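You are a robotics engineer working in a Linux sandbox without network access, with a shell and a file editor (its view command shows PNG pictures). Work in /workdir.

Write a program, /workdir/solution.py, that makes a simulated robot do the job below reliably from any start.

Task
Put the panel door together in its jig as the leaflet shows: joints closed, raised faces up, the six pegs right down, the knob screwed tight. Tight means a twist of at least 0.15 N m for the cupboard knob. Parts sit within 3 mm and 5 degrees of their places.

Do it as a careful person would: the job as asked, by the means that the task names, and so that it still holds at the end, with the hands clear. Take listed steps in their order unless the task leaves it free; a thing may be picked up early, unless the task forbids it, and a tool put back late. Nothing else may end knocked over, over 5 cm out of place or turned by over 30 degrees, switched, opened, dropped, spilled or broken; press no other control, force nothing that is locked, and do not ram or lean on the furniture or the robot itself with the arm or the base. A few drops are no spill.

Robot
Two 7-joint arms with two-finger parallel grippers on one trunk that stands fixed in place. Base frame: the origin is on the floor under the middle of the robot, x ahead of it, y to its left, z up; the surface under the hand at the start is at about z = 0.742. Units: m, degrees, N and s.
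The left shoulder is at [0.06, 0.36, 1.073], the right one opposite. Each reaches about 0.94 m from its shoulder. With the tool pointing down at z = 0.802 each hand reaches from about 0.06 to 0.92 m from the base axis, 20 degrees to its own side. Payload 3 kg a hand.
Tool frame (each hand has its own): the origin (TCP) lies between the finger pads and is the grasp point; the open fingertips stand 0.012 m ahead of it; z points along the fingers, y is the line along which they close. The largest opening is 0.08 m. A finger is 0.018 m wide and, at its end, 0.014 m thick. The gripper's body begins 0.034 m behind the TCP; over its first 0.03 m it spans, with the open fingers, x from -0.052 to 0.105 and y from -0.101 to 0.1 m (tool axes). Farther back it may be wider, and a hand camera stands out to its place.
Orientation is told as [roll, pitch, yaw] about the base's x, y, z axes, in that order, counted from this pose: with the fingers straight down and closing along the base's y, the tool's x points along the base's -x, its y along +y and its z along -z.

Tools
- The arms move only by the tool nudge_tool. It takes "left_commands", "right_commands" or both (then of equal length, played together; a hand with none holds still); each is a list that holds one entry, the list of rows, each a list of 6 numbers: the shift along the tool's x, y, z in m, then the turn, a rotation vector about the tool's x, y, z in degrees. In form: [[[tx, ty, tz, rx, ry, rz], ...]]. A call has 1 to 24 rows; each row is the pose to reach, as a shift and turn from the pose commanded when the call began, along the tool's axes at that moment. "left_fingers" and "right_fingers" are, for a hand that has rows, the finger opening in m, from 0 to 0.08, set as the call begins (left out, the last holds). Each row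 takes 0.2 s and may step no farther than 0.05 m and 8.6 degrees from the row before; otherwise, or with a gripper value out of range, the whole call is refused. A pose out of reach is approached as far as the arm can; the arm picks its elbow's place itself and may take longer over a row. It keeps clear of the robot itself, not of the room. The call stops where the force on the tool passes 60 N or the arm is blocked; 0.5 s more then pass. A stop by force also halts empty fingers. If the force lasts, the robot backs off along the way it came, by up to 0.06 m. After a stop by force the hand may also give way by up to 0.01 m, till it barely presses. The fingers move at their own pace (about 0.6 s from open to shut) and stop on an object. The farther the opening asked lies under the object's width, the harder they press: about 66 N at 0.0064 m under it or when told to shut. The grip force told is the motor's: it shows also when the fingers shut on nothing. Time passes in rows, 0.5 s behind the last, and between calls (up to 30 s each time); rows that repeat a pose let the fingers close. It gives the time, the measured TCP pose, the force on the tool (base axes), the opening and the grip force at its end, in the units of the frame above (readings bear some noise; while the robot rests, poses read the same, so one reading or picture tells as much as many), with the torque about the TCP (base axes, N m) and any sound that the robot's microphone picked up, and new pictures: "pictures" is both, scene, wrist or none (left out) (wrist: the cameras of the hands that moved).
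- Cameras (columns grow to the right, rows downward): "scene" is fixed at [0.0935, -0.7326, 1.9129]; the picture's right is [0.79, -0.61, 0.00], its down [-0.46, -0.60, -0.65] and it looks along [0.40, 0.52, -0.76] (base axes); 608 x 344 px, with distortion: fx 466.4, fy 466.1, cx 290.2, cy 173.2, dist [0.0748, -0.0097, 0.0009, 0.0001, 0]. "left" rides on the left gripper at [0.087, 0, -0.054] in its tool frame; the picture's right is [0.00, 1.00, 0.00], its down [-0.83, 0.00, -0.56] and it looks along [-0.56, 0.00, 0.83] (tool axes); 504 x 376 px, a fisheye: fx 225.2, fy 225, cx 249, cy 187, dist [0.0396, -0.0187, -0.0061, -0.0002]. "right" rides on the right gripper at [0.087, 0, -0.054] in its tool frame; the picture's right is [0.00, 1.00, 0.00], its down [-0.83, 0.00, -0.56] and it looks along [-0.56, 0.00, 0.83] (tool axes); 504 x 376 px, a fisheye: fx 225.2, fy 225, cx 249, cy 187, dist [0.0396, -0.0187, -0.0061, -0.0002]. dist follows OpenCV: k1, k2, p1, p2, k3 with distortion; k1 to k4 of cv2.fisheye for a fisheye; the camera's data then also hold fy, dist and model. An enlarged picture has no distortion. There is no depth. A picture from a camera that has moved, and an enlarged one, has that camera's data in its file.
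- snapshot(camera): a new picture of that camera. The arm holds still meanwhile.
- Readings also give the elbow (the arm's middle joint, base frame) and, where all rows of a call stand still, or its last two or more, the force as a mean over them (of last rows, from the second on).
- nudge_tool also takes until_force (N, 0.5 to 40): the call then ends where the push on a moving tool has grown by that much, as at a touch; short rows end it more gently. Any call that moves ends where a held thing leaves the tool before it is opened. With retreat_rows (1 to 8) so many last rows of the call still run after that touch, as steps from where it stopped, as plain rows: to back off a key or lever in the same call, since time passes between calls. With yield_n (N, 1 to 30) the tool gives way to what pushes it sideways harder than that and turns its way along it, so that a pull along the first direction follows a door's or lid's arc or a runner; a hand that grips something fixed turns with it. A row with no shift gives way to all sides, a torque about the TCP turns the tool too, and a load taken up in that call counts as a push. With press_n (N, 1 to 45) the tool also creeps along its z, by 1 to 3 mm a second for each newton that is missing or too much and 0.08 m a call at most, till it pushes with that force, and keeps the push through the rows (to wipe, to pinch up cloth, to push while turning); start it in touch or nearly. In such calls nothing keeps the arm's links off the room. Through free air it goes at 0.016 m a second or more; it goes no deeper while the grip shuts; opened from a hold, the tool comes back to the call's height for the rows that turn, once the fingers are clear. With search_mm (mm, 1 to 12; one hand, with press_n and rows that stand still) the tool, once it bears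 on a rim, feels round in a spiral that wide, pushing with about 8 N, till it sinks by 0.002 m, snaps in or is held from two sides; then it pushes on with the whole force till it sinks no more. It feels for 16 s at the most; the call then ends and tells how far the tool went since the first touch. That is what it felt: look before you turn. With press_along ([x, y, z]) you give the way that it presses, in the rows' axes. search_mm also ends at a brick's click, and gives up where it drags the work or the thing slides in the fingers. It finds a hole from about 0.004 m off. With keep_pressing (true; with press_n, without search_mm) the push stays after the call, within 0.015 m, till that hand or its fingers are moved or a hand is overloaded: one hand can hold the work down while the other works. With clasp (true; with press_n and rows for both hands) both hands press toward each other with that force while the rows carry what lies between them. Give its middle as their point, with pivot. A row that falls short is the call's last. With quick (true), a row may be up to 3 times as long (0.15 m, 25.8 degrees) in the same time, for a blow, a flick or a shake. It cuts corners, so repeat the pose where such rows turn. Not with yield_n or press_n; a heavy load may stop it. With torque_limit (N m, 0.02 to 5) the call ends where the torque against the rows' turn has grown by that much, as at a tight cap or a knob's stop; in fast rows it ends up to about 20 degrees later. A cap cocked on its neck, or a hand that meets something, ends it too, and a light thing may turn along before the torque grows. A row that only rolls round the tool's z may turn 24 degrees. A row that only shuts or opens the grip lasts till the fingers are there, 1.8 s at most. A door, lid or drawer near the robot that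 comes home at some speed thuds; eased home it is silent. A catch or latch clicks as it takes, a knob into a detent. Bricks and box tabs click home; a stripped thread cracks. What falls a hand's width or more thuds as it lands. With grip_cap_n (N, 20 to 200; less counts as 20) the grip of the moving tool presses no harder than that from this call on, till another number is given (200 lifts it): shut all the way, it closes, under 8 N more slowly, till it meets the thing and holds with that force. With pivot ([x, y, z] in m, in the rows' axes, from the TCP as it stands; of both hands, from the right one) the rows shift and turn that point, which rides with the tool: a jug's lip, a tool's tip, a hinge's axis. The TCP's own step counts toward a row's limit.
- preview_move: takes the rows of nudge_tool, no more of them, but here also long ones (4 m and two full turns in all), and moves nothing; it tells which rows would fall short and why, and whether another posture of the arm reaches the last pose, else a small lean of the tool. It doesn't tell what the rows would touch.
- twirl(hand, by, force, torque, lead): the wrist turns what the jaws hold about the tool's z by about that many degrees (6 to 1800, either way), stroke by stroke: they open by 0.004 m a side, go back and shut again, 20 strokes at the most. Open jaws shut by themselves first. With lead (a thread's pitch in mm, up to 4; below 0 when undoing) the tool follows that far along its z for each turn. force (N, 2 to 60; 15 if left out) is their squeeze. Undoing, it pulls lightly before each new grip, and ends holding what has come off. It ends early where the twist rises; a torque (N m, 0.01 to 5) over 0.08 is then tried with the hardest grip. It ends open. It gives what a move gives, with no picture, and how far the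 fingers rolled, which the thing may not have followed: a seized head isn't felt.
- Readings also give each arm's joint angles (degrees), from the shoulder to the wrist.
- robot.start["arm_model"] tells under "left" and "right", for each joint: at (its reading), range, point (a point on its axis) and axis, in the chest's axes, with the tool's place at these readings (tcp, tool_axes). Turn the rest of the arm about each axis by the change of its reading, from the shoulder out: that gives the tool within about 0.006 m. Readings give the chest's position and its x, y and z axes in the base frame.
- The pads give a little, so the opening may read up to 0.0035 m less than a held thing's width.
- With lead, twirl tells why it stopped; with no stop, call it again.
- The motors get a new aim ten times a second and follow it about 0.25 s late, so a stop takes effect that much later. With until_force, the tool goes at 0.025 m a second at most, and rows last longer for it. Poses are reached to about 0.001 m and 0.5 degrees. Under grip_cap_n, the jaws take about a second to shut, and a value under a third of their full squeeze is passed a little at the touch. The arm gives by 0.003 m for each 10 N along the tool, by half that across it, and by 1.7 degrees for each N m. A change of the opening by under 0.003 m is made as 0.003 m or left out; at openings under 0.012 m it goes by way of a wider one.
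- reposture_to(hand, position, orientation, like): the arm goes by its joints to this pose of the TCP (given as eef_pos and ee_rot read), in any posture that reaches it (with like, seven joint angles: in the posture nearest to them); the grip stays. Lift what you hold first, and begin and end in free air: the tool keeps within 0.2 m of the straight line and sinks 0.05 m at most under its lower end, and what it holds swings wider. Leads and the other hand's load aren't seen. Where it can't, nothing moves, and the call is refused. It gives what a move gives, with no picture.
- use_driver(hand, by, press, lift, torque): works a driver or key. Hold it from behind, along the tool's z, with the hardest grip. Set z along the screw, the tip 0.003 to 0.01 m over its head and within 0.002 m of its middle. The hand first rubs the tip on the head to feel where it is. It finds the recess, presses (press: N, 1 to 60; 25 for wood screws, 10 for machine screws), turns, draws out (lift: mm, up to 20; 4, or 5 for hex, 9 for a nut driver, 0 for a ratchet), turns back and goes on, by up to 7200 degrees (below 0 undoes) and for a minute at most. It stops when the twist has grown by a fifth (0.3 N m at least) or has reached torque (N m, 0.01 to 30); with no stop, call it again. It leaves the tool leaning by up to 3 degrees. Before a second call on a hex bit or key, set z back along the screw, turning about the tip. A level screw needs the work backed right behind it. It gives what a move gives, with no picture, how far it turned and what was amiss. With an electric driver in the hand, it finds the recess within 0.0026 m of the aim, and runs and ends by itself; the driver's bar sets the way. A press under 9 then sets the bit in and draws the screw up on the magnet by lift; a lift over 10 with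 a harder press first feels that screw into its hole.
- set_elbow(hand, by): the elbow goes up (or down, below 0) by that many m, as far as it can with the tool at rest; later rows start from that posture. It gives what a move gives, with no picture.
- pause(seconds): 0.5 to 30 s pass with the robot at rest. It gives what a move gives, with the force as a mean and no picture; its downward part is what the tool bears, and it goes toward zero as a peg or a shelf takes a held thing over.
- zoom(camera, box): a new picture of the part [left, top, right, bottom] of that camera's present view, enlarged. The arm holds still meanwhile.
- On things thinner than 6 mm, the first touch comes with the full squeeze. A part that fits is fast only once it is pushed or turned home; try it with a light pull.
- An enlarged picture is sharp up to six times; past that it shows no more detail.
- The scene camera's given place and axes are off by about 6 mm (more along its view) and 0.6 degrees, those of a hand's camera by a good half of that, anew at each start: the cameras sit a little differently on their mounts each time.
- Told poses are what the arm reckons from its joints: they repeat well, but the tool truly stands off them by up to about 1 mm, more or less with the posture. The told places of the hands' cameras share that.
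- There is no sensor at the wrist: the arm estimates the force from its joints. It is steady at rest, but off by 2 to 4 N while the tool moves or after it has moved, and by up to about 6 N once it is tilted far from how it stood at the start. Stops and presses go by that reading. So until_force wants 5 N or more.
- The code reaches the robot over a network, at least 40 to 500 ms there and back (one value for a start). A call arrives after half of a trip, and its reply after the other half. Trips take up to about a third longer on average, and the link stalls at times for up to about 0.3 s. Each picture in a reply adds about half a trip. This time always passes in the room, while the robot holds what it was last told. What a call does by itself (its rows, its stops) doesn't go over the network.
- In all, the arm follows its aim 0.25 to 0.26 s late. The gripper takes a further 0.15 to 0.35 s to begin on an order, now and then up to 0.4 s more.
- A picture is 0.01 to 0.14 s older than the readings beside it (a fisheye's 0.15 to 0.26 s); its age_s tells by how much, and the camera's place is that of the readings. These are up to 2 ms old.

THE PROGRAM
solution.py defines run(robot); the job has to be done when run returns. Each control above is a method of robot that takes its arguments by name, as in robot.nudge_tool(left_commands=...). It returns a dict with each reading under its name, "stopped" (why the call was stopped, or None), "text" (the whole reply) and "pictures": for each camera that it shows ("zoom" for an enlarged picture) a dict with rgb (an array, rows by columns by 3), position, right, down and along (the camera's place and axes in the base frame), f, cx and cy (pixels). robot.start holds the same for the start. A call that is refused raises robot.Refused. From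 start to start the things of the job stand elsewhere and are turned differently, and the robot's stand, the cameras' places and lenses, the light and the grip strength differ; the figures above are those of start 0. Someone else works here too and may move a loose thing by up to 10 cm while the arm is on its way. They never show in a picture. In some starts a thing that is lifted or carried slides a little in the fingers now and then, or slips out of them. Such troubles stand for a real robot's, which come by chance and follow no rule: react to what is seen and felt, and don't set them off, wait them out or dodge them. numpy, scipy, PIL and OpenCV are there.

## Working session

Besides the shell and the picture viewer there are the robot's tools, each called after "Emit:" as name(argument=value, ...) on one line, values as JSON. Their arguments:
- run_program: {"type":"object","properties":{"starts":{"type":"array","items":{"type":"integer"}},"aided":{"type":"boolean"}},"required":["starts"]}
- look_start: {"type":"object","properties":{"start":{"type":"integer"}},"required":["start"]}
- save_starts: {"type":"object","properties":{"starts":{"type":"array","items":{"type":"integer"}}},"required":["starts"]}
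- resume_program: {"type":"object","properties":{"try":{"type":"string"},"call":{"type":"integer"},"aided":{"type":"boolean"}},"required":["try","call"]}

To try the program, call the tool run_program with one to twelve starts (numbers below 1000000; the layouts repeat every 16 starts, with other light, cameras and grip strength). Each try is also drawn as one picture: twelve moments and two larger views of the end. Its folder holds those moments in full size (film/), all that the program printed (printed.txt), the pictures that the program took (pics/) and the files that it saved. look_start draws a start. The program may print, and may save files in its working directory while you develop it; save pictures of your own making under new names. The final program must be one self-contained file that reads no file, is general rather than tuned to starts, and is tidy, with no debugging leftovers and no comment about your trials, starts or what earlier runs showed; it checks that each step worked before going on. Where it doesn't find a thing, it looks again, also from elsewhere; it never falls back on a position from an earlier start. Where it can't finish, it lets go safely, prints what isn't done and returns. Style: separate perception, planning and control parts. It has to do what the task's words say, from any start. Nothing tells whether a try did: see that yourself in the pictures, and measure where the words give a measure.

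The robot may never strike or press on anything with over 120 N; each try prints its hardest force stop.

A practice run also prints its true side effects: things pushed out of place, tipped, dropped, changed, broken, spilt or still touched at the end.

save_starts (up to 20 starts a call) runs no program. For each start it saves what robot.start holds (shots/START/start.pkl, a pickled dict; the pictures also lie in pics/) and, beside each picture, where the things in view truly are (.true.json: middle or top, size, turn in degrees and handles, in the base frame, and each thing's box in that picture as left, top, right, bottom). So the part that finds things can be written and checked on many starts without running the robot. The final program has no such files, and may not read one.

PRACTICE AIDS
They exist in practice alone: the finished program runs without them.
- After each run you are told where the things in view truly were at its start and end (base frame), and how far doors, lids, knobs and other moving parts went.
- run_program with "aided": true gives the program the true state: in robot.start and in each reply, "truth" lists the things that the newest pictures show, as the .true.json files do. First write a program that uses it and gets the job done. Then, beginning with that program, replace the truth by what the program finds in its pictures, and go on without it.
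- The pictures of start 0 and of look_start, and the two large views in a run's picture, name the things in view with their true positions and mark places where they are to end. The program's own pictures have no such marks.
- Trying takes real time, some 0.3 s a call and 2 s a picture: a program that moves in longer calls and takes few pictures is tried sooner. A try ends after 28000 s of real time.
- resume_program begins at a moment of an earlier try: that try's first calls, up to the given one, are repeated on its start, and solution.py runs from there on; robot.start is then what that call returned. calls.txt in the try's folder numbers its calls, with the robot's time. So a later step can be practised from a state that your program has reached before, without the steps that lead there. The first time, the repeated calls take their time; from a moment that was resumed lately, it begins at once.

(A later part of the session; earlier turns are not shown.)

```bash
cd /workdir && cat x3.py && ls -d runs/041_* && head -n 2 runs/041_start*/ev.txt | head -n 8 | cut -c1-600
```

```text
def VARIANT(rng):
    return dict(depth=rng.uniform(-3, 11), lean=rng.choice([0, 0, 5, 15]), roll=rng.choice([0, 0, 2.5]), x=rng.uniform(-2, 2), y=rng.uniform(-.7, .7),
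                yaw=rng.uniform(-4, 4), ask=rng.choice([0, 6.5]), start=rng.choice([24, 14]))
MINUTES = 40
def EXPERIMENT(r):
    import json
    t0 = _tm.time(); hands = Hands(r); scout = Scout(hands); scout.take_stock(); handler = Handler(hands, scout); bench = hands.bench
    rng = np.random.default_rng(int(bench.jig.pose[0, 3] * 1e7)); out = open('ev.txt', 'w'); total = spikes = 0
    while _tm.time() - t0 < MINUTES * 60:
        try:
            pegs = [t for t in bench.loose if t.shape is PEG and t.tilt < 9]
            held = [t for t in pegs if bench.jig.holder.distance(t.pose[None, :3, 3])[0] < 0]
            if not pegs: break
            if not held: handler.park(pegs[0]); continue
            peg = held[0]
            tr = plan_transfer(bench, hands.reaches, peg, [peg.pose], list(upright_grasps(PEG, [0])))
            if tr is None: break
            handler.grip(tr); arm = hands.arm; arm.load = None; bench.loose.append(peg)
            top = apply(peg.pose, UP * PEG.height); yaw0 = heading(arm.pose[:3, 1]) - 90
            for i in range(120):
                w = VARIANT(rng)
                if i % 6: w['lean'] = v['lean']
                v = w
                R = pointing_down(yaw0 + v['yaw'], v['lean']) @ turn([v['roll'] * DEG, 0, 0])
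                goal = frame(top - UP * v['depth'] * MM + yawed(yaw0) @ [v['x'] * MM, v['y'] * MM, 0], R)
                s0 = arm.nudge([arm.aim] + arm.reach.between(arm.aim, goal), v['start'] * MM); v['s0'] = arm.reading['stopped']
                p = arm.pose; v['rel'] = (apply(inverse(p), top) / MM).round(2).tolist()
                s = s0 or arm.nudge([arm.aim], v['ask'] * MM)
                v.update(stop=arm.reading['stopped'], jump=round(arm.short_of(p) / MM, 2), width=arm.opening / MM, F=arm.read('wrist_force').tolist(), grip=float(arm.read('finger_force')), n=_G['n'])
                print(json.dumps(v, default=float), file=out, flush=True); total += 1
                if s or not 6.8 * MM < arm.opening < 12 * MM:
                    spikes += bool(s); break
                if _tm.time() - t0 > MINUTES * 60: break
            arm.set_fingers(24 * MM)
            if s or i < 119: raise Setback('spike', peg)
            arm.step(UP * 50 * MM)
        except Setback as e:
            try:
                hands.withdraw()
                bench.loose = [t for t in bench.loose if t.shape is not PEG]
                bench.find_missing(scout.look_round(bench.jig.holder.middle))
                bench.loose = [t for t in bench.loose if t.shape is not PEG or t.score > 0.58]
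            except Setback: pass
    print('closings', total, 'spikes', spikes)
runs/041_start145
runs/041_start146
runs/041_start148
runs/041_start150
runs/041_start151
runs/041_start152
runs/041_start154
runs/041_start155
==> runs/041_start145/ev.txt <==
{"depth": 5.943978024427503, "lean": 0.0, "roll": 2.5, "x": -1.2758582335021438, "y": -0.5959598806566655, "yaw": -2.1897995796706695, "ask": 0.0, "start": 14.0, "s0": null, "rel": [-0.74, 0.64, -5.52], "stop": null, "jump": 1.36, "width": 9.0, "F": [0.9, 4.1, 1.3], "grip": 34.7, "n": 92}
{"depth": 10.788745535986614, "lean": 0.0, "roll": 0.0, "x": 0.7264123682783126, "y": -0.038961018458289254, "yaw": -2.414909225174286, "ask": 6.5, "start": 14.0, "s0": null, "rel": [0.76, -0.6, -11.18], "stop": null, "jump": 0.94, "width": 10.0, "F": [0.8, 1.3, 0.1], "grip": 20.4, "n": 94}

==> runs/041_start146/ev.txt <==
{"depth": 0.499741506591989, "lean": 0.0, "roll": 0.0, "x": -1.8458735040330785, "y": 0.4961419754552212, "yaw": 0.46943246558907514, "ask": 0.0, "start": 14.0, "s0": null, "rel": [-1.63, -0.42, -0.62], "stop": null, "jump": 0.17, "width": 9.0, "F": [-0.4, -0.5, -0.9], "grip": 33.2, "n": 97}
{"depth": 9.426060249251815, "lean": 0.0, "roll": 0.0, "x": 0.5968315054150715, "y": 0.1522097563828685, "yaw": 2.0350367287669773, "ask": 6.5, "start": 14.0, "s0": null, "rel": [0.67, -0.27, -9.02], "stop": null, "jump": 0.73, "width": 9.9, "F": [0.1, -0.6, -0.8], "grip": 20.4, "n": 99}
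```

```bash
cd /workdir && cat > an41.py <<'E'
import json,glob,numpy as np,sys
ev=[]
for f in sorted(glob.glob(f'runs/{sys.argv[1]}_start*/ev.txt')):
    for l in open(f):
        d=json.loads(l); d['run']=f.split('/')[1]; ev.append(d)
print(len(ev))
for d in ev:
    if d['stop'] or d['s0']:
        print(d['run'][-3:],d['n'],'dep %.1f lean %d roll %.1f x %.1f y %.1f yaw %.1f ask %.1f st %d'%tuple(d[k] for k in 'depth lean roll x y yaw ask start'.split()),d['rel'],'S0' if d['s0'] else '  ',(d['stop'] or '')[:70],d['jump'],round(d['width'],1))
sp=np.array([bool(d['stop']) for d in ev])
for k in ['lean','roll','ask','start']:
    v=np.array([d[k] for d in ev])
    print(k,[(u,int(sp[v==u].sum()),int((v==u).sum())) for u in np.unique(v)])
for k,b in [('depth',np.arange(-3,12,2)),('x',np.linspace(-2,2,5)),('y',np.linspace(-.7,.7,5)),('yaw',np.linspace(-4,4,5))]:
    v=np.digitize([d[k] for d in ev],b)
    print(k,[(round(b[u-1],1),int(sp[v==u].sum()),int((v==u).sum())) for u in np.unique(v)])
E
python an41.py 041
```

```text
3547
145 282 dep 9.2 lean 15 roll 0.0 x -0.7 y 0.6 yaw -2.5 ask 0.0 st 24 [-2.98, -0.82, -9.12]    stopped in row 1 (left hand): the force on the tool passed its limit a 0.5 9.7
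145 416 dep 6.4 lean 0 roll 0.0 x -0.6 y -0.2 yaw 3.4 ask 0.0 st 24 [-0.88, 0.29, -6.98]    stopped in row 1 (left hand): the force on the tool passed its limit a 0.71 9.0
145 880 dep 6.2 lean 0 roll 0.0 x 0.3 y 0.1 yaw -2.1 ask 0.0 st 24 [0.32, -0.66, -6.68]    stopped in row 1 (left hand): the force on the tool passed its limit a 76.04 8.8
145 998 dep 0.5 lean 0 roll 2.5 x 1.8 y 0.4 yaw 1.6 ask 6.5 st 24 [2.33, 0.1, -0.58]    stopped in row 1 (left hand): the force on the tool passed its limit a 0.45 9.0
145 1020 dep 9.0 lean 0 roll 0.0 x 0.9 y -0.4 yaw 2.6 ask 0.0 st 24 [0.95, 0.25, -8.88]    stopped in row 1 (left hand): the force on the tool passed its limit a 0.37 10.0
146 167 dep 7.2 lean 5 roll 0.0 x -0.9 y 0.6 yaw 2.4 ask 6.5 st 24 [-2.36, -0.8, -7.13]    stopped in row 1 (left hand): the force on the tool passed its limit a 99.65 6.3
148 624 dep 6.1 lean 5 roll 2.5 x 0.4 y 0.5 yaw 0.8 ask 6.5 st 24 [-0.76, -0.55, -5.82]    stopped in row 1 (left hand): the force on the tool passed its limit a 0.36 9.5
150 203 dep 8.6 lean 5 roll 0.0 x -0.1 y 0.6 yaw -2.7 ask 6.5 st 14 [-0.95, -1.07, -8.74]    stopped in row 1 (left hand): the force on the tool passed its limit a 0.71 9.9
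150 509 dep 6.4 lean 15 roll 0.0 x -0.0 y -0.2 yaw -3.9 ask 0.0 st 24 [-1.35, 0.03, -6.15]    stopped in row 1 (left hand): the force on the tool passed its limit a 1.1 8.7
150 805 dep 5.5 lean 5 roll 2.5 x 0.1 y 0.4 yaw 2.6 ask 0.0 st 24 [0.38, -0.45, -6.13]    stopped in row 1 (left hand): the force on the tool passed its limit a 5.45 8.7
150 889 dep 6.9 lean 15 roll 2.5 x -0.7 y 0.2 yaw -3.7 ask 0.0 st 24 [-2.52, -0.34, -6.14]    stopped in row 1 (left hand): the force on the tool passed its limit a 8.87 8.7
151 290 dep 7.3 lean 0 roll 0.0 x -1.9 y -0.7 yaw -2.5 ask 0.0 st 14 [-1.72, 0.71, -7.03]    stopped in row 1 (left hand): the force on the tool passed its limit a 36.07 0.0
151 546 dep 6.3 lean 15 roll 2.5 x -0.6 y 0.1 yaw 0.8 ask 6.5 st 24 [-2.14, -0.51, -5.45]    stopped in row 1 (left hand): the force on the tool passed its limit a 1.32 9.3
151 702 dep 6.6 lean 15 roll 0.0 x 1.5 y 0.6 yaw 2.2 ask 0.0 st 14 [-1.37, -0.42, -7.43]    stopped in row 1 (left hand): the force on the tool passed its limit a 1.56 8.9
151 1040 dep 7.0 lean 5 roll 2.5 x -1.2 y 0.7 yaw 3.3 ask 0.0 st 24 [-1.66, -1.35, -6.76]    stopped in row 1 (left hand): the force on the tool passed its limit a 91.79 0.0
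152 238 dep 6.1 lean 0 roll 0.0 x -0.4 y 0.2 yaw -3.0 ask 6.5 st 14 [0.04, -0.05, -6.06]    stopped in row 1 (left hand): the force on the tool passed its limit a 1.24 9.9
152 1030 dep 6.0 lean 5 roll 0.0 x 0.8 y -0.7 yaw 3.3 ask 0.0 st 24 [0.22, 0.39, -6.2]    stopped in row 1 (left hand): the force on the tool passed its limit a 26.83 8.7
154 158 dep 6.3 lean 5 roll 0.0 x 1.0 y -0.4 yaw -4.0 ask 0.0 st 14 [0.16, 0.11, -6.33]    stopped in row 1 (left hand): the force on the tool passed its limit a 0.45 9.7
154 258 dep 6.1 lean 5 roll 0.0 x -0.4 y -0.6 yaw -2.1 ask 6.5 st 24 [-1.01, 1.12, -6.23]    stopped in row 1 (left hand): the force on the tool passed its limit a 5.22 9.2
154 492 dep 6.1 lean 5 roll 2.5 x -1.2 y -0.4 yaw 0.2 ask 0.0 st 24 [-2.17, 0.68, -6.15]    stopped in row 1 (left hand): the force on the tool passed its limit a 65.37 8.5
155 380 dep 6.5 lean 0 roll 2.5 x -1.9 y -0.6 yaw -3.3 ask 0.0 st 24 [-1.99, 0.25, -6.37]    stopped in row 1 (left hand): the force on the tool passed its limit a 6.79 9.8
155 1136 dep 1.8 lean 15 roll 2.5 x 0.6 y -0.3 yaw 3.0 ask 0.0 st 24 [-0.34, 0.27, -2.16]    stopped in row 1 (left hand): the force on the tool passed its limit a 1.49 8.7
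lean [(np.float64(0.0), 7, 1665), (np.float64(5.0), 9, 883), (np.float64(15.0), 6, 999)]
roll [(np.float64(0.0), 13, 2355), (np.float64(2.5), 9, 1192)]
ask [(np.float64(0.0), 15, 1821), (np.float64(6.5), 7, 1726)]
start [(np.float64(14.0), 5, 1762), (np.float64(24.0), 17, 1785)]
depth [(np.int64(-3), 0, 490), (np.int64(-1), 1, 546), (np.int64(1), 1, 483), (np.int64(3), 0, 495), (np.int64(5), 14, 503), (np.int64(7), 5, 504), (np.int64(9), 1, 526)]
x [(np.float64(-2.0), 4, 895), (np.float64(-1.0), 9, 937), (np.float64(0.0), 7, 873), (np.float64(1.0), 2, 842)]
y [(np.float64(-0.7), 7, 870), (np.float64(-0.4), 3, 945), (np.float64(0.0), 4, 857), (np.float64(0.3), 8, 875)]
yaw [(np.float64(-4.0), 10, 913), (np.float64(-2.0), 0, 884), (np.float64(0.0), 4, 896), (np.float64(2.0), 8, 854)]
```

```bash
cd /workdir && cat src/g_job.py
```

```text
# ======================================================================================
# The job
# ======================================================================================

ROUGH_BOARD_LEVEL = 0.754
PEG_STARTED = 8 * MM
TIGHT = 0.24
MOST_ACTIONS = 30
MOST_SETBACKS = 8


class Scout:
    """Moves the cameras about to find the jig and the parts."""

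    def __init__(self, hands):
        self.hands = hands
        self.believed = []

    def take_stock(self):
        hands = self.hands
        bench = hands.bench = Bench(self.seek_jig())
        orbits = [view for arm in list(hands.arms) for view in self.calibrate(arm)]
        views = self.survey()
        bench.refit_jig(views, LEVEL)
        bench.loose = find_flat_parts(views, bench.jig, [s for s in bench.missing() if s not in TURNED], bench.scene())
        bench.refine_cameras([arm.camera for arm in hands.arms], views + orbits)
        bench.loose = []
        if bench.refit_jig(views, FLAT) < SURE:
            raise Setback("the hinge stile cannot be made out")
        bench.find_leaflet(views)
        bench.find_missing(views)
        return bench

    def seek_jig(self):
        for x, y in itertools.product((0.75, 0.6, 0.85), (0.1, 0.3, -0.1, -0.3)):
            point = np.array([x, y, ROUGH_BOARD_LEVEL])
            jig = find_jig(self.hands.look_at(point, 0.36, 0.25, 20, self.hands.nearest_first(point)), ROUGH_BOARD_LEVEL)
            if jig:
                return jig
        raise Unfinished("the jig with the hinge stile is nowhere to be seen")

    def orbit(self, arm, thing):
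        return list(plan_orbit(arm.reach, arm.lens, self.hands.room, thing.middle))

    def calibrate(self, arm):
        """Calibrates the arm's camera on a part that lies flat on the board, and gives the views."""
        jig = self.hands.bench.jig
        for y in (280, 100, 380, 200, 0):
            views = self.hands.look_at(jig.at(-150, y * arm.reach.sign)[:3, 3], 0.3, 0.2, arms=[arm])
            parts = [part for part in find_plain_parts(views, jig.level, RAILS + PANELS + MUNTINS)
                     if jig.board.distance(part.cloud).max() < 40 * MM and len(self.orbit(arm, part)) == len(ORBIT)]
            if parts:
                target = max(parts, key=lambda part: part.score + part.shape.radius - 0.5 * arm.short_of(part.pose))
                views = [self.hands.go(arm.reach, pose).look(target.middle, 0.1) for pose in self.orbit(arm, target)]
                if calibrate(arm.camera, target, [enlarged for _, enlarged in views]) > SURE:
                    return sum(views, [])
                arm.camera.correction = np.zeros(6)
        raise Setback(f"the {arm.side} camera cannot be calibrated")

    def survey(self, shift=0):
        """Views of the whole board and its surroundings."""
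        views = []
        for arm in list(self.hands.arms):
            stations = [(-215, 80), (-215, 260), (-215, 440), (-15, 440), (-15, 260), (-15, 80)]
            for x, y in stations:
                point = self.hands.bench.jig.at(x + shift, (y + shift) * arm.reach.sign)[:3, 3]
                views += self.hands.look_at(point, 0.27, 0.15, arms=[arm])
        return views

    def look_round(self, point):
        jig, views = self.hands.bench.jig, []
        point = np.array([*point[:2], jig.level])
        for x, y in ((-60, 70), (50, 50), (50, -50), (-60, -70)):
            station = point + (x * jig.inward + y * jig.leftward) * MM
            views += self.hands.look_at(station, 0.24, 0.14, arms=self.hands.nearest_first(point))
        return views

    def find_again(self, points):
        """Looks for the missing parts round these points, and then all over the board.

        Doubtful finds count only if nothing better turns up, and less so where one was believed before.
        """
        bench, doubtful = self.hands.bench, []
        searches = [(self.look_round, point) for point in points] + [(self.survey, shift) for shift in (30, -30)]
        for search, where in searches:
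            if bench.missing():
                views = search(where)
                bench.check(views)
                doubtful += [thing for thing in bench.find_missing(views) if thing.score < SURE]
                bench.loose = [thing for thing in bench.loose if thing not in doubtful]
        for thing in doubtful:
            thing.score -= 0.1 * sum(np.linalg.norm(thing.middle - spot) < 25 * MM for spot in self.believed)
        for thing in sorted(doubtful, key=lambda thing: -thing.score):
            bench.admit(thing)
        self.believed += [thing.middle for thing in doubtful if thing in bench.loose]

    def find_groove(self, rail):
        for side in (90, -90, 60, -60, 120, -120):
            if not rail.sides_known:
                views = self.hands.look_at(rail.middle, 0.2, 0.09, 45, yaws=[heading(rail.pose[:3, 0]) + side])
                if views:
                    self.confirm(rail, views)
                    self.hands.bench.find_groove(rail, views)
        if not rail.sides_known:
            raise Setback("the groove of an end rail cannot be made out")

    def confirm(self, thing, views):
        """Makes sure that the thing and all else in the views lie where they are thought to."""
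        gone = self.hands.bench.check(views, thing)
        if gone:
            self.find_again([lost.middle for lost in gone])
            raise Setback(f"the {gone[-1].shape.name} was not where it had been")


class Handler:
    """Takes, carries, sets down and pushes single things."""

    def __init__(self, hands, scout):
        self.hands, self.scout, self.bench = hands, scout, hands.bench

    def arrange(self, thing, goal, grasps=None):
        """Plans the thing's transfer to the goal, shifting it or its neighbours first if need be."""
        for _ in range(4):
            task = self.bench, self.hands.reaches, thing
            transfer = plan_transfer(*task, [goal], grasps)
            if transfer:
                return transfer
            relay = not hemmed_in(*task) and plan_relay(*task, goal, grasps)
            if relay:
                self.move(relay)
            else:
                self.make_room(thing)
        raise Setback(f"the {thing.shape.name} cannot be brought to its place", thing)

    def make_room(self, thing):
        task = self.bench, self.hands.reaches, thing
        if transfer := plan_clearing(*task):
            self.move(transfer)
        elif shove := plan_shove(*task):
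            self.push(shove)
        elif drag := plan_drag(*task, self.hands.arm.pose):
            self.drag(drag)
        else:
            raise Setback(f"the {thing.shape.name} cannot be got at", thing)

    def park(self, thing):
        transfer = plan_parking(self.bench, self.hands.reaches, thing)
        if transfer:
            self.move(transfer)
        else:
            self.make_room(thing)

    def move(self, transfer):
        thing = transfer.thing
        self.grip(transfer)
        self.set_down(transfer)
        if thing.tilt > 1 and thing.shape not in TURNED:
            self.bench.loose.remove(thing)
            self.scout.find_again([thing.middle])

    def straddle(self, transfer):
        """Looks at the thing once more and lowers the open fingers round it; gives the tool's pose."""
        thing = transfer.thing
        arm = self.hands.go(transfer.reach, shifted(thing.pose @ transfer.grasp.pose, UP * HOVER), transfer.opening)
        self.scout.confirm(thing, arm.look(thing.middle, thing.shape.radius + 15 * MM))
        tool = thing.pose @ transfer.grasp.pose
        arm.glide(backed_off(tool, 25 * MM if thing.shape in TURNED else 40 * MM))
        to_the_floor = 3 * MM if thing.shape is PEG and thing.toppled else 0.0
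        if arm.feel(shifted(tool, -UP * to_the_floor)) and arm.above(tool) > 3 * MM:
            self.bench.failed_holds.append(tool)
            raise Setback(f"the fingers met something beside the {thing.shape.name}", thing)
        return tool

    def grip(self, transfer):
        thing, tool, arm = transfer.thing, self.straddle(transfer), self.hands.arm
        arm.set_fingers(0.0)
        if not -4.5 * MM < arm.opening - transfer.grasp.width < 2.5 * MM:
            self.bench.failed_holds.append(tool)
            arm.set_fingers(transfer.opening)
            raise Setback(f"the fingers did not close on the {thing.shape.name}", thing)
        self.bench.loose.remove(thing)
        missed_by = apply(inverse(arm.pose), tool[:3, 3]) * [1, 0, 1]
        arm.load = Thing(thing.shape, shifted(inverse(transfer.grasp.pose), missed_by))
        arm.hold = Hold(tool, arm.opening, transfer.opening)

    def bring(self, transfer, height):
        """Carries the load to this height over its goal; gives the tool's pose at the goal."""
        tool = transfer.goal @ transfer.grasp.pose
        self.hands.arm.step(UP * 25 * MM)
        self.hands.go(transfer.reach, shifted(tool, UP * height))
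        return tool

    def look_at_load(self):
        """Measures how a peg or knob hangs in the fingers; gives the views."""
        arm = self.hands.arm
        views = arm.look(arm.held.middle - UP * 10 * MM, arm.load.shape.radius + 25 * MM)
        arm.load.pose = inverse(arm.pose) @ refit_in_hand(arm.held, arm.pose, views, self.bench.scene()).pose
        return views

    def set_down(self, transfer):
        tool, arm = self.bring(transfer, 27 * MM), self.hands.arm
        if transfer.thing.shape in TURNED and transfer.goal[2, 2] > 0.9:
            self.look_at_load()
            tool = transfer.goal @ inverse(arm.load.pose)
            arm.glide(shifted(tool, UP * 20 * MM))
        if arm.feel(shifted(tool, -UP * MM)) and arm.above(tool) > 9 * MM and transfer.thing.shape is PEG:
            arm.search_down(8, 4)
        if arm.above(tool) > 9 * MM:
            raise Setback(f"the {transfer.thing.shape.name} met something as it was set down")
        self.let_go(transfer.thing, transfer.goal)

    def release(self):
        arm = self.hands.arm
        clearance, arm.load = 30 * MM if arm.hold.width < 10 * MM else 50 * MM, None
        arm.set_fingers(arm.hold.opening)
        arm.glide(backed_off(arm.aim, clearance))

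    def let_go(self, thing, pose):
        thing.pose = pose
        self.bench.loose.append(thing)
        self.release()

    def put_back(self):
        """Returns what the hand holds to where it was taken from, where it has to be looked for anew."""
        arm = self.hands.arm
        self.hands.travel(arm, shifted(arm.hold.tool, UP * 35 * MM))
        if arm.feel(arm.hold.tool) and arm.above(arm.hold.tool) > 9 * MM and arm.load.shape is PEG:
            arm.search_down(8, 6)
        self.release()

    def push(self, push, overrun=0.0):
        """Pushes no harder than the loose board bears, in a few goes if the thing is stiff."""
        behind, end = (shifted(push.start, push.direction * distance) for distance in (-RUN_UP, push.length + overrun))
        arm = self.hands.go(push.reach, shifted(behind, UP * 45 * MM), push.opening)
        arm.glide(shifted(behind, UP * 25 * MM))
        if arm.feel(behind) and arm.above(behind) > 3 * MM:
            raise Setback(f"the fingers met something behind the {push.thing.shape.name}", push.thing)
        for force in (7, 8, 9):
            if not arm.feel(end, force) or arm.short_of(end) < overrun + MM:
                break
        travelled = (arm.pose - push.start)[:3, 3] @ push.direction
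        push.thing.pose = shifted(push.thing.pose, push.direction * np.clip(travelled, 0, push.length))
        arm.step(-push.direction * 6 * MM)
        arm.step(UP * 50 * MM)

    def touch(self, press):
        """Lowers the shut fingertips onto a thing; gives the arm."""
        arm = self.hands.go(press.reach, shifted(press.start, UP * 25 * MM))
        arm.set_fingers(0.0)
        if not arm.feel(shifted(press.start, -UP * 7 * MM)):
            raise Setback(f"the fingertips did not meet the {press.thing.shape.name}", press.thing)
        return arm

    def drag(self, press):
        arm = self.touch(press)
        arm.drag(TOUCH, press.shift)
        press.thing.pose = shifted(press.thing.pose, press.shift)
        arm.step(UP * 40 * MM)

    def recover(self, setback):
        """Frees the hand, takes it out of the way, and looks for what is in doubt."""
        arm = self.hands.arm
        spots = [arm.pose[:3, 3]]
        if setback.doubtful in self.bench.loose:
            self.bench.loose.remove(setback.doubtful)
            spots = [setback.doubtful.middle]
        self.hands.withdraw()
        if arm.load:
            self.put_back()
            spots.append(arm.hold.tool[:3, 3])
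        self.scout.find_again(spots)


def gap_allowed(pushes):
    """A gap that shows after several pushes is ever more likely to be an error of measurement."""
    return min(1.3 + 0.3 * pushes, 2.5) * MM


class Fitter:
    """Puts the door together, one place at a time, going by what is known of the bench."""

    def __init__(self, handler):
        self.handler = handler
        self.hands, self.scout, self.bench = handler.hands, handler.scout, handler.bench
        self.pushes = Counter()
        self.squarings = 0
        self.square = False

    @property
    def jig(self):
        return self.bench.jig

    def advance(self):
        """Does the next thing that brings one of the open places nearer to being filled."""
        places = self.bench.open_places()
        pairs = [(place, thing) for place in places for thing in self.bench.loose if thing.shape is place.shape]
        if not pairs:
            raise Setback(f"no {places[0].shape.name} is in sight")
        place, thing = min(pairs, key=lambda pair: self.effort(*pair))
        if in_the_way := things_in_the_way(self.bench, place, thing):
            self.handler.park(in_the_way[0])
        elif place.shape is PEG:
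            (self.press_peg if self.started(thing, place) else self.start_peg)(thing, place)
        elif place.shape is KNOB:
            (self.tighten_knob if self.started(thing, place) else self.start_knob)(thing, place)
        elif thing.toppled:
            self.handler.park(thing)
        elif not thing.sides_known:
            self.scout.find_groove(thing)
        else:
            (self.push_home if self.lined_up(thing, place) else self.line_up)(thing, place)

    def effort(self, place, thing):
        distance = np.linalg.norm(thing.middle - self.jig.at(place.start or place.x, place.y)[:3, 3])
        if thing.shape is PEG:
            return distance + thing.toppled + 2 * PLACES.index(place)
        return distance + len(things_in_the_way(self.bench, place, thing))

    def record(self, thing, place):
        self.bench.loose.remove(thing)
        self.bench.fitted[place] = thing

    # ---------------------------------------------------------------- the flat parts

    def lane(self, place):
        """The y at which a flat part has to be slid in, going by the parts that take it."""
        if place.shape in RAILS:
            return place.y
        rails = [rail for rail in RAIL_PLACES if place.shape is KNOB_STILE or abs(rail.y - place.y) < 90]
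        return place.y + np.mean([self.rail_end(self.bench.fitted[rail]) - rail.y for rail in rails])

    def rail_end(self, rail):
        ends = self.jig.local(apply(rail.pose, np.array([[-70, 0, 0], [70, 0, 0]]) * MM))
        return ends[ends[:, 0].argmin(), 1]

    def offset(self, thing, place):
        """How many millimetres a flat part is from its place along and across its lane, and how it is turned."""
        x, y, _ = self.jig.local(thing.pose[:3, 3])
        yaw = heading(thing.pose[:3, 0]) - heading(self.jig.inward) - place.yaw
        return x - place.x, y - self.lane(place), wrapped(2 * yaw) / 2 if thing.shape.reversible else wrapped(yaw)

    def way_home(self, thing, place):
        return max(-self.offset(thing, place)[0], 0) * MM

    def widest_gap(self, thing, place):
        along, _, yaw = self.offset(thing, place)
        return -along * MM + abs(yaw) * DEG * thing.shape.size[1] / 2

    def lined_up(self, thing, place):
        along, across, yaw = self.offset(thing, place)
        flat = thing.tilt < 1 and thing.pose[2, 3] < self.jig.level + 2 * MM
        slack = min(1 + 0.4 * self.bench.tries[place], 2.6)
        return flat and along > place.start - place.x - 6 and max(abs(across), abs(yaw)) < slack

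    def inspect(self, thing, place):
        views = self.hands.look_at(self.jig.at(-85, 0.7 * place.y)[:3, 3], 0.25, 0.16)
        self.bench.follow_board(views)
        for rail in RAIL_PLACES:
            if rail in self.bench.fitted:
                self.bench.refit(self.bench.fitted[rail], views)
        self.scout.confirm(thing, views)

    def line_up(self, thing, place):
        """Sets the part down at the start of its lane; one that is stuck in the lane is drawn back first."""
        transfer = self.handler.arrange(thing, self.jig.at(place.start, self.lane(place), yaw=place.yaw))
        self.handler.grip(transfer)
        along, across, _ = self.offset(thing, place)
        entered = place.x + along - place.start
        if self.bench.tries[place] and abs(across) < 6 and entered > 3:
            self.hands.arm.feel(shifted(self.hands.arm.aim, -self.jig.inward * entered * MM), 2 * TOUCH)
        self.handler.set_down(transfer)
        self.bench.tries[place] += 1
        self.inspect(thing, place)

    def push(self, thing, direction, length, opening, overrun):
        push = plan_push(self.bench, self.hands.reaches, thing, direction, length, opening)
        if push is None:
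            raise Setback(f"there is no room to push the {thing.shape.name}", thing)
        self.handler.push(push, overrun)

    def push_home(self, thing, place):
        overrun = min(0.5 + self.pushes[place], 2.5) * MM if thing.shape in PANELS + MUNTINS else 2.5 * MM
        self.push(thing, self.jig.inward, self.way_home(thing, place), pusher_opening(thing.shape), overrun)
        self.pushes[place] += 1
        self.inspect(thing, place)
        along, across, yaw = self.offset(thing, place)
        if self.widest_gap(thing, place) > gap_allowed(self.pushes[place]) or max(along, abs(across)) > 8 or abs(yaw) > 2.9:
            raise Setback(f"the {thing.shape.name} did not go home")
        self.record(thing, place)

    # ---------------------------------------------------------------- the pegs and the knob

    def started(self, thing, place):
        return thing.tilt < 9 and np.linalg.norm((thing.pose - self.bench.seat(place))[:2, 3]) < 5 * MM

    def offer(self, thing, place, started, height, grasps=None):
        """Takes the thing and looks at it over its seat; gives its pose in that seat."""
        transfer = self.handler.arrange(thing, shifted(self.bench.seat(place), UP * started), grasps)
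        self.handler.grip(transfer)
        self.bench.tries[place] += 1
        self.handler.bring(transfer, height - started)
        self.bench.refit(self.bench.stile_of(place), self.handler.look_at_load(), self.hands.arm.held)
        return frame(self.bench.seat(place)[:3, 3], transfer.goal[:3, :3])

    def start_peg(self, peg, place):
        """The camera tells the direction of the peg's tip; a touch beside the hole also tells its distance."""
        seated, arm = self.offer(peg, place, PEG_STARTED, 36 * MM), self.hands.arm
        for _ in range(3):
            tool = seated @ inverse(arm.load.pose)
            arm.glide(shifted(tool, UP * 29 * MM))
            arm.feel(shifted(tool, UP * PEG_STARTED))
            touched = arm.above(tool)
            if touched > 28 * MM:
                break
            if touched > 13 * MM:
                arm.search_down(10, 4)
            if arm.above(tool) < max(13 * MM, touched - 8 * MM):
                return self.handler.let_go(peg, shifted(self.bench.seat(place), UP * PEG_STARTED))
            sight = arm.load.pose[:3, 3] - arm.lens
            lower = np.clip(touched - HINGE_STILE.height, -6 * MM, 6 * MM)
            arm.load.pose = shifted(arm.load.pose, -sight * lower / (arm.pose[2, :3] @ sight))
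            arm.step(UP * 9 * MM)
        raise Setback("a peg did not find its hole")

    def press_peg(self, peg, place):
        """Presses the peg right down with the fingertips, which also tells how high it stands."""
        head = apply(self.bench.seat(place), UP * PEG.height)
        press = plan_press(self.bench, self.hands.reaches, peg, head, self.hands.arm.pose)
        if press is None:
            raise Setback("there is no room to press a peg")
        arm = self.handler.touch(press)
        for force in (20, 42):
            if arm.above(press.start) > 0.7 * MM:
                arm.press_down(force)
        proud = arm.above(press.start)
        peg.pose = shifted(self.bench.seat(place), UP * max(proud, 0))
        arm.step(UP * 25 * MM)
        if proud > 2.2 * MM:
            self.handler.park(peg)
            raise Setback("a peg does not go right down")
        self.record(peg, place)

    def start_knob(self, knob, place):
        """Sets the knob on its screw and gives it two turns. One that has caught sinks, or drags the door."""
        seated, arm = self.offer(knob, place, THREAD_LENGTH, 31 * MM, list(upright_grasps(KNOB, [0]))), self.hands.arm
        tool = seated @ inverse(arm.load.pose)
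        arm.glide(shifted(tool, UP * 18 * MM))
        arm.feel(tool)
        if arm.above(tool) > THREAD_LENGTH + 1.7 * MM:
            touched = arm.pose
            arm.search_down(8, 4)
            if arm.above(touched) > -1.7 * MM and arm.short_of(touched) < 5.5 * MM:
                raise Setback("the knob did not find its screw")
            arm.feel(shifted(tool, UP * arm.above(tool)), 2 * TOUCH)
        elif arm.above(tool) < 2.5 * MM:
            raise Setback("the knob came down beside its screw")
        arm.load = None
        self.turn_knob(arm.aim, 2)
        self.handler.let_go(knob, shifted(self.bench.seat(place), UP * (THREAD_LENGTH - 2 * THREAD_PITCH)))
        self.knob_height(knob, place)

    def turn_knob(self, tool, turns):
        """Tells whether the knob came tight within so many turns."""
        for _ in range(turns):
            self.hands.arm.feel(tool)
            if self.hands.arm.screw(THREAD_PITCH, TIGHT):
                return True
        return False

    def knob_height(self, knob, place):
        views = self.hands.look_at(knob.middle, 0.2, 0.1, 50)
        self.bench.follow_door(views)
        height = self.bench.refit_height(knob, place, views)
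        if height is None:
            raise Setback("the knob is not on its screw", knob)
        return height

    def tighten_knob(self, knob, place):
        hold = plan_transfer(self.bench, self.hands.reaches, knob, [knob.pose], list(upright_grasps(KNOB, [0])))
        if hold is None:
            raise Setback("there is no room to turn the knob")
        tool = self.handler.straddle(hold)
        tight = self.turn_knob(shifted(tool, UP * ((self.bench.seat(place) - knob.pose)[2, 3] + MM)), 9)
        self.hands.arm.step(UP * 40 * MM)
        if self.knob_height(knob, place) > 2 * MM or not tight:
            raise Setback("the knob does not come down tight")
        self.record(knob, place)

    # ---------------------------------------------------------------- the whole door

    def measure_door(self):
        """How far the knob stile has come away from its place, and how far it is racked to the left."""
        if not self.bench.follow_door(self.hands.look_at(self.jig.at(-58, 0)[:3, 3], 0.29, 0.2)):
            raise Setback("the door cannot be made out")
        stile = self.bench.fitted[STILE_PLACE]
        return self.widest_gap(stile, STILE_PLACE), apply(inverse(self.bench.hinge.pose), stile.pose[:3, 3])[1]

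    def square_up(self):
        """Pegs and knob loosen and rack the door a little: pushes it square, shut and back against the fence."""
        stile = self.bench.fitted[STILE_PLACE]
        _, rack = self.measure_door()
        if abs(rack) > 0.9 * MM:
            self.push(stile, -np.sign(rack) * self.jig.leftward, abs(rack), 0.0, 0.5 * MM)
        self.push(stile, self.jig.inward, self.way_home(stile, STILE_PLACE), pusher_opening(KNOB_STILE), 3 * MM)
        self.squarings += 1
        gap, rack = self.measure_door()
        self.square = max(gap, abs(rack)) < gap_allowed(self.squarings)
        if not self.square:
            raise Setback("the door does not sit shut and square in its jig")


def persist(action, done, recover):
    """Repeats the action till it is done, recovering from setbacks."""
    setbacks, pending = [], None
    for _ in range(MOST_ACTIONS):
        try:
            if pending:
                recover(pending)
                pending = None
            action()
        except Setback as setback:
            print(f"Setback: {setback}.")
            pending = setback
            setbacks.append(setback)
        if done():
            return
        if len(setbacks) == MOST_SETBACKS:
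            break
    raise Unfinished(setbacks[-1] if setbacks else "no headway is being made")


def assemble(hands):
    scout = Scout(hands)
    persist(scout.take_stock, lambda: hands.bench and hands.bench.loose, lambda setback: hands.withdraw())
    handler = Handler(hands, scout)
    fitter = Fitter(handler)
    try:
        for count in range(len(PLACES)):
            persist(fitter.advance, lambda: len(hands.bench.fitted) > count, handler.recover)
        persist(fitter.square_up, lambda: fitter.square, handler.recover)
    finally:
        if hands.arm.load:
            hands.withdraw()
            handler.put_back()


def run(robot):
    hands = Hands(robot)
    try:
        assemble(hands)
        print("The door is together.")
    except (Unfinished, Setback) as reason:
        left = Counter(place.shape.name for place in PLACES if not hands.bench or place not in hands.bench.fitted)
        print(f"Stopped because {reason}. Parts not fitted:", ", ".join(f"{n} x {name}" for name, n in left.items()) or "none")
    try:
        hands.withdraw()
        hands.rest(hands.arm)
    except Setback as reason:
        print(f"The hands may not be clear: {reason}.")
```

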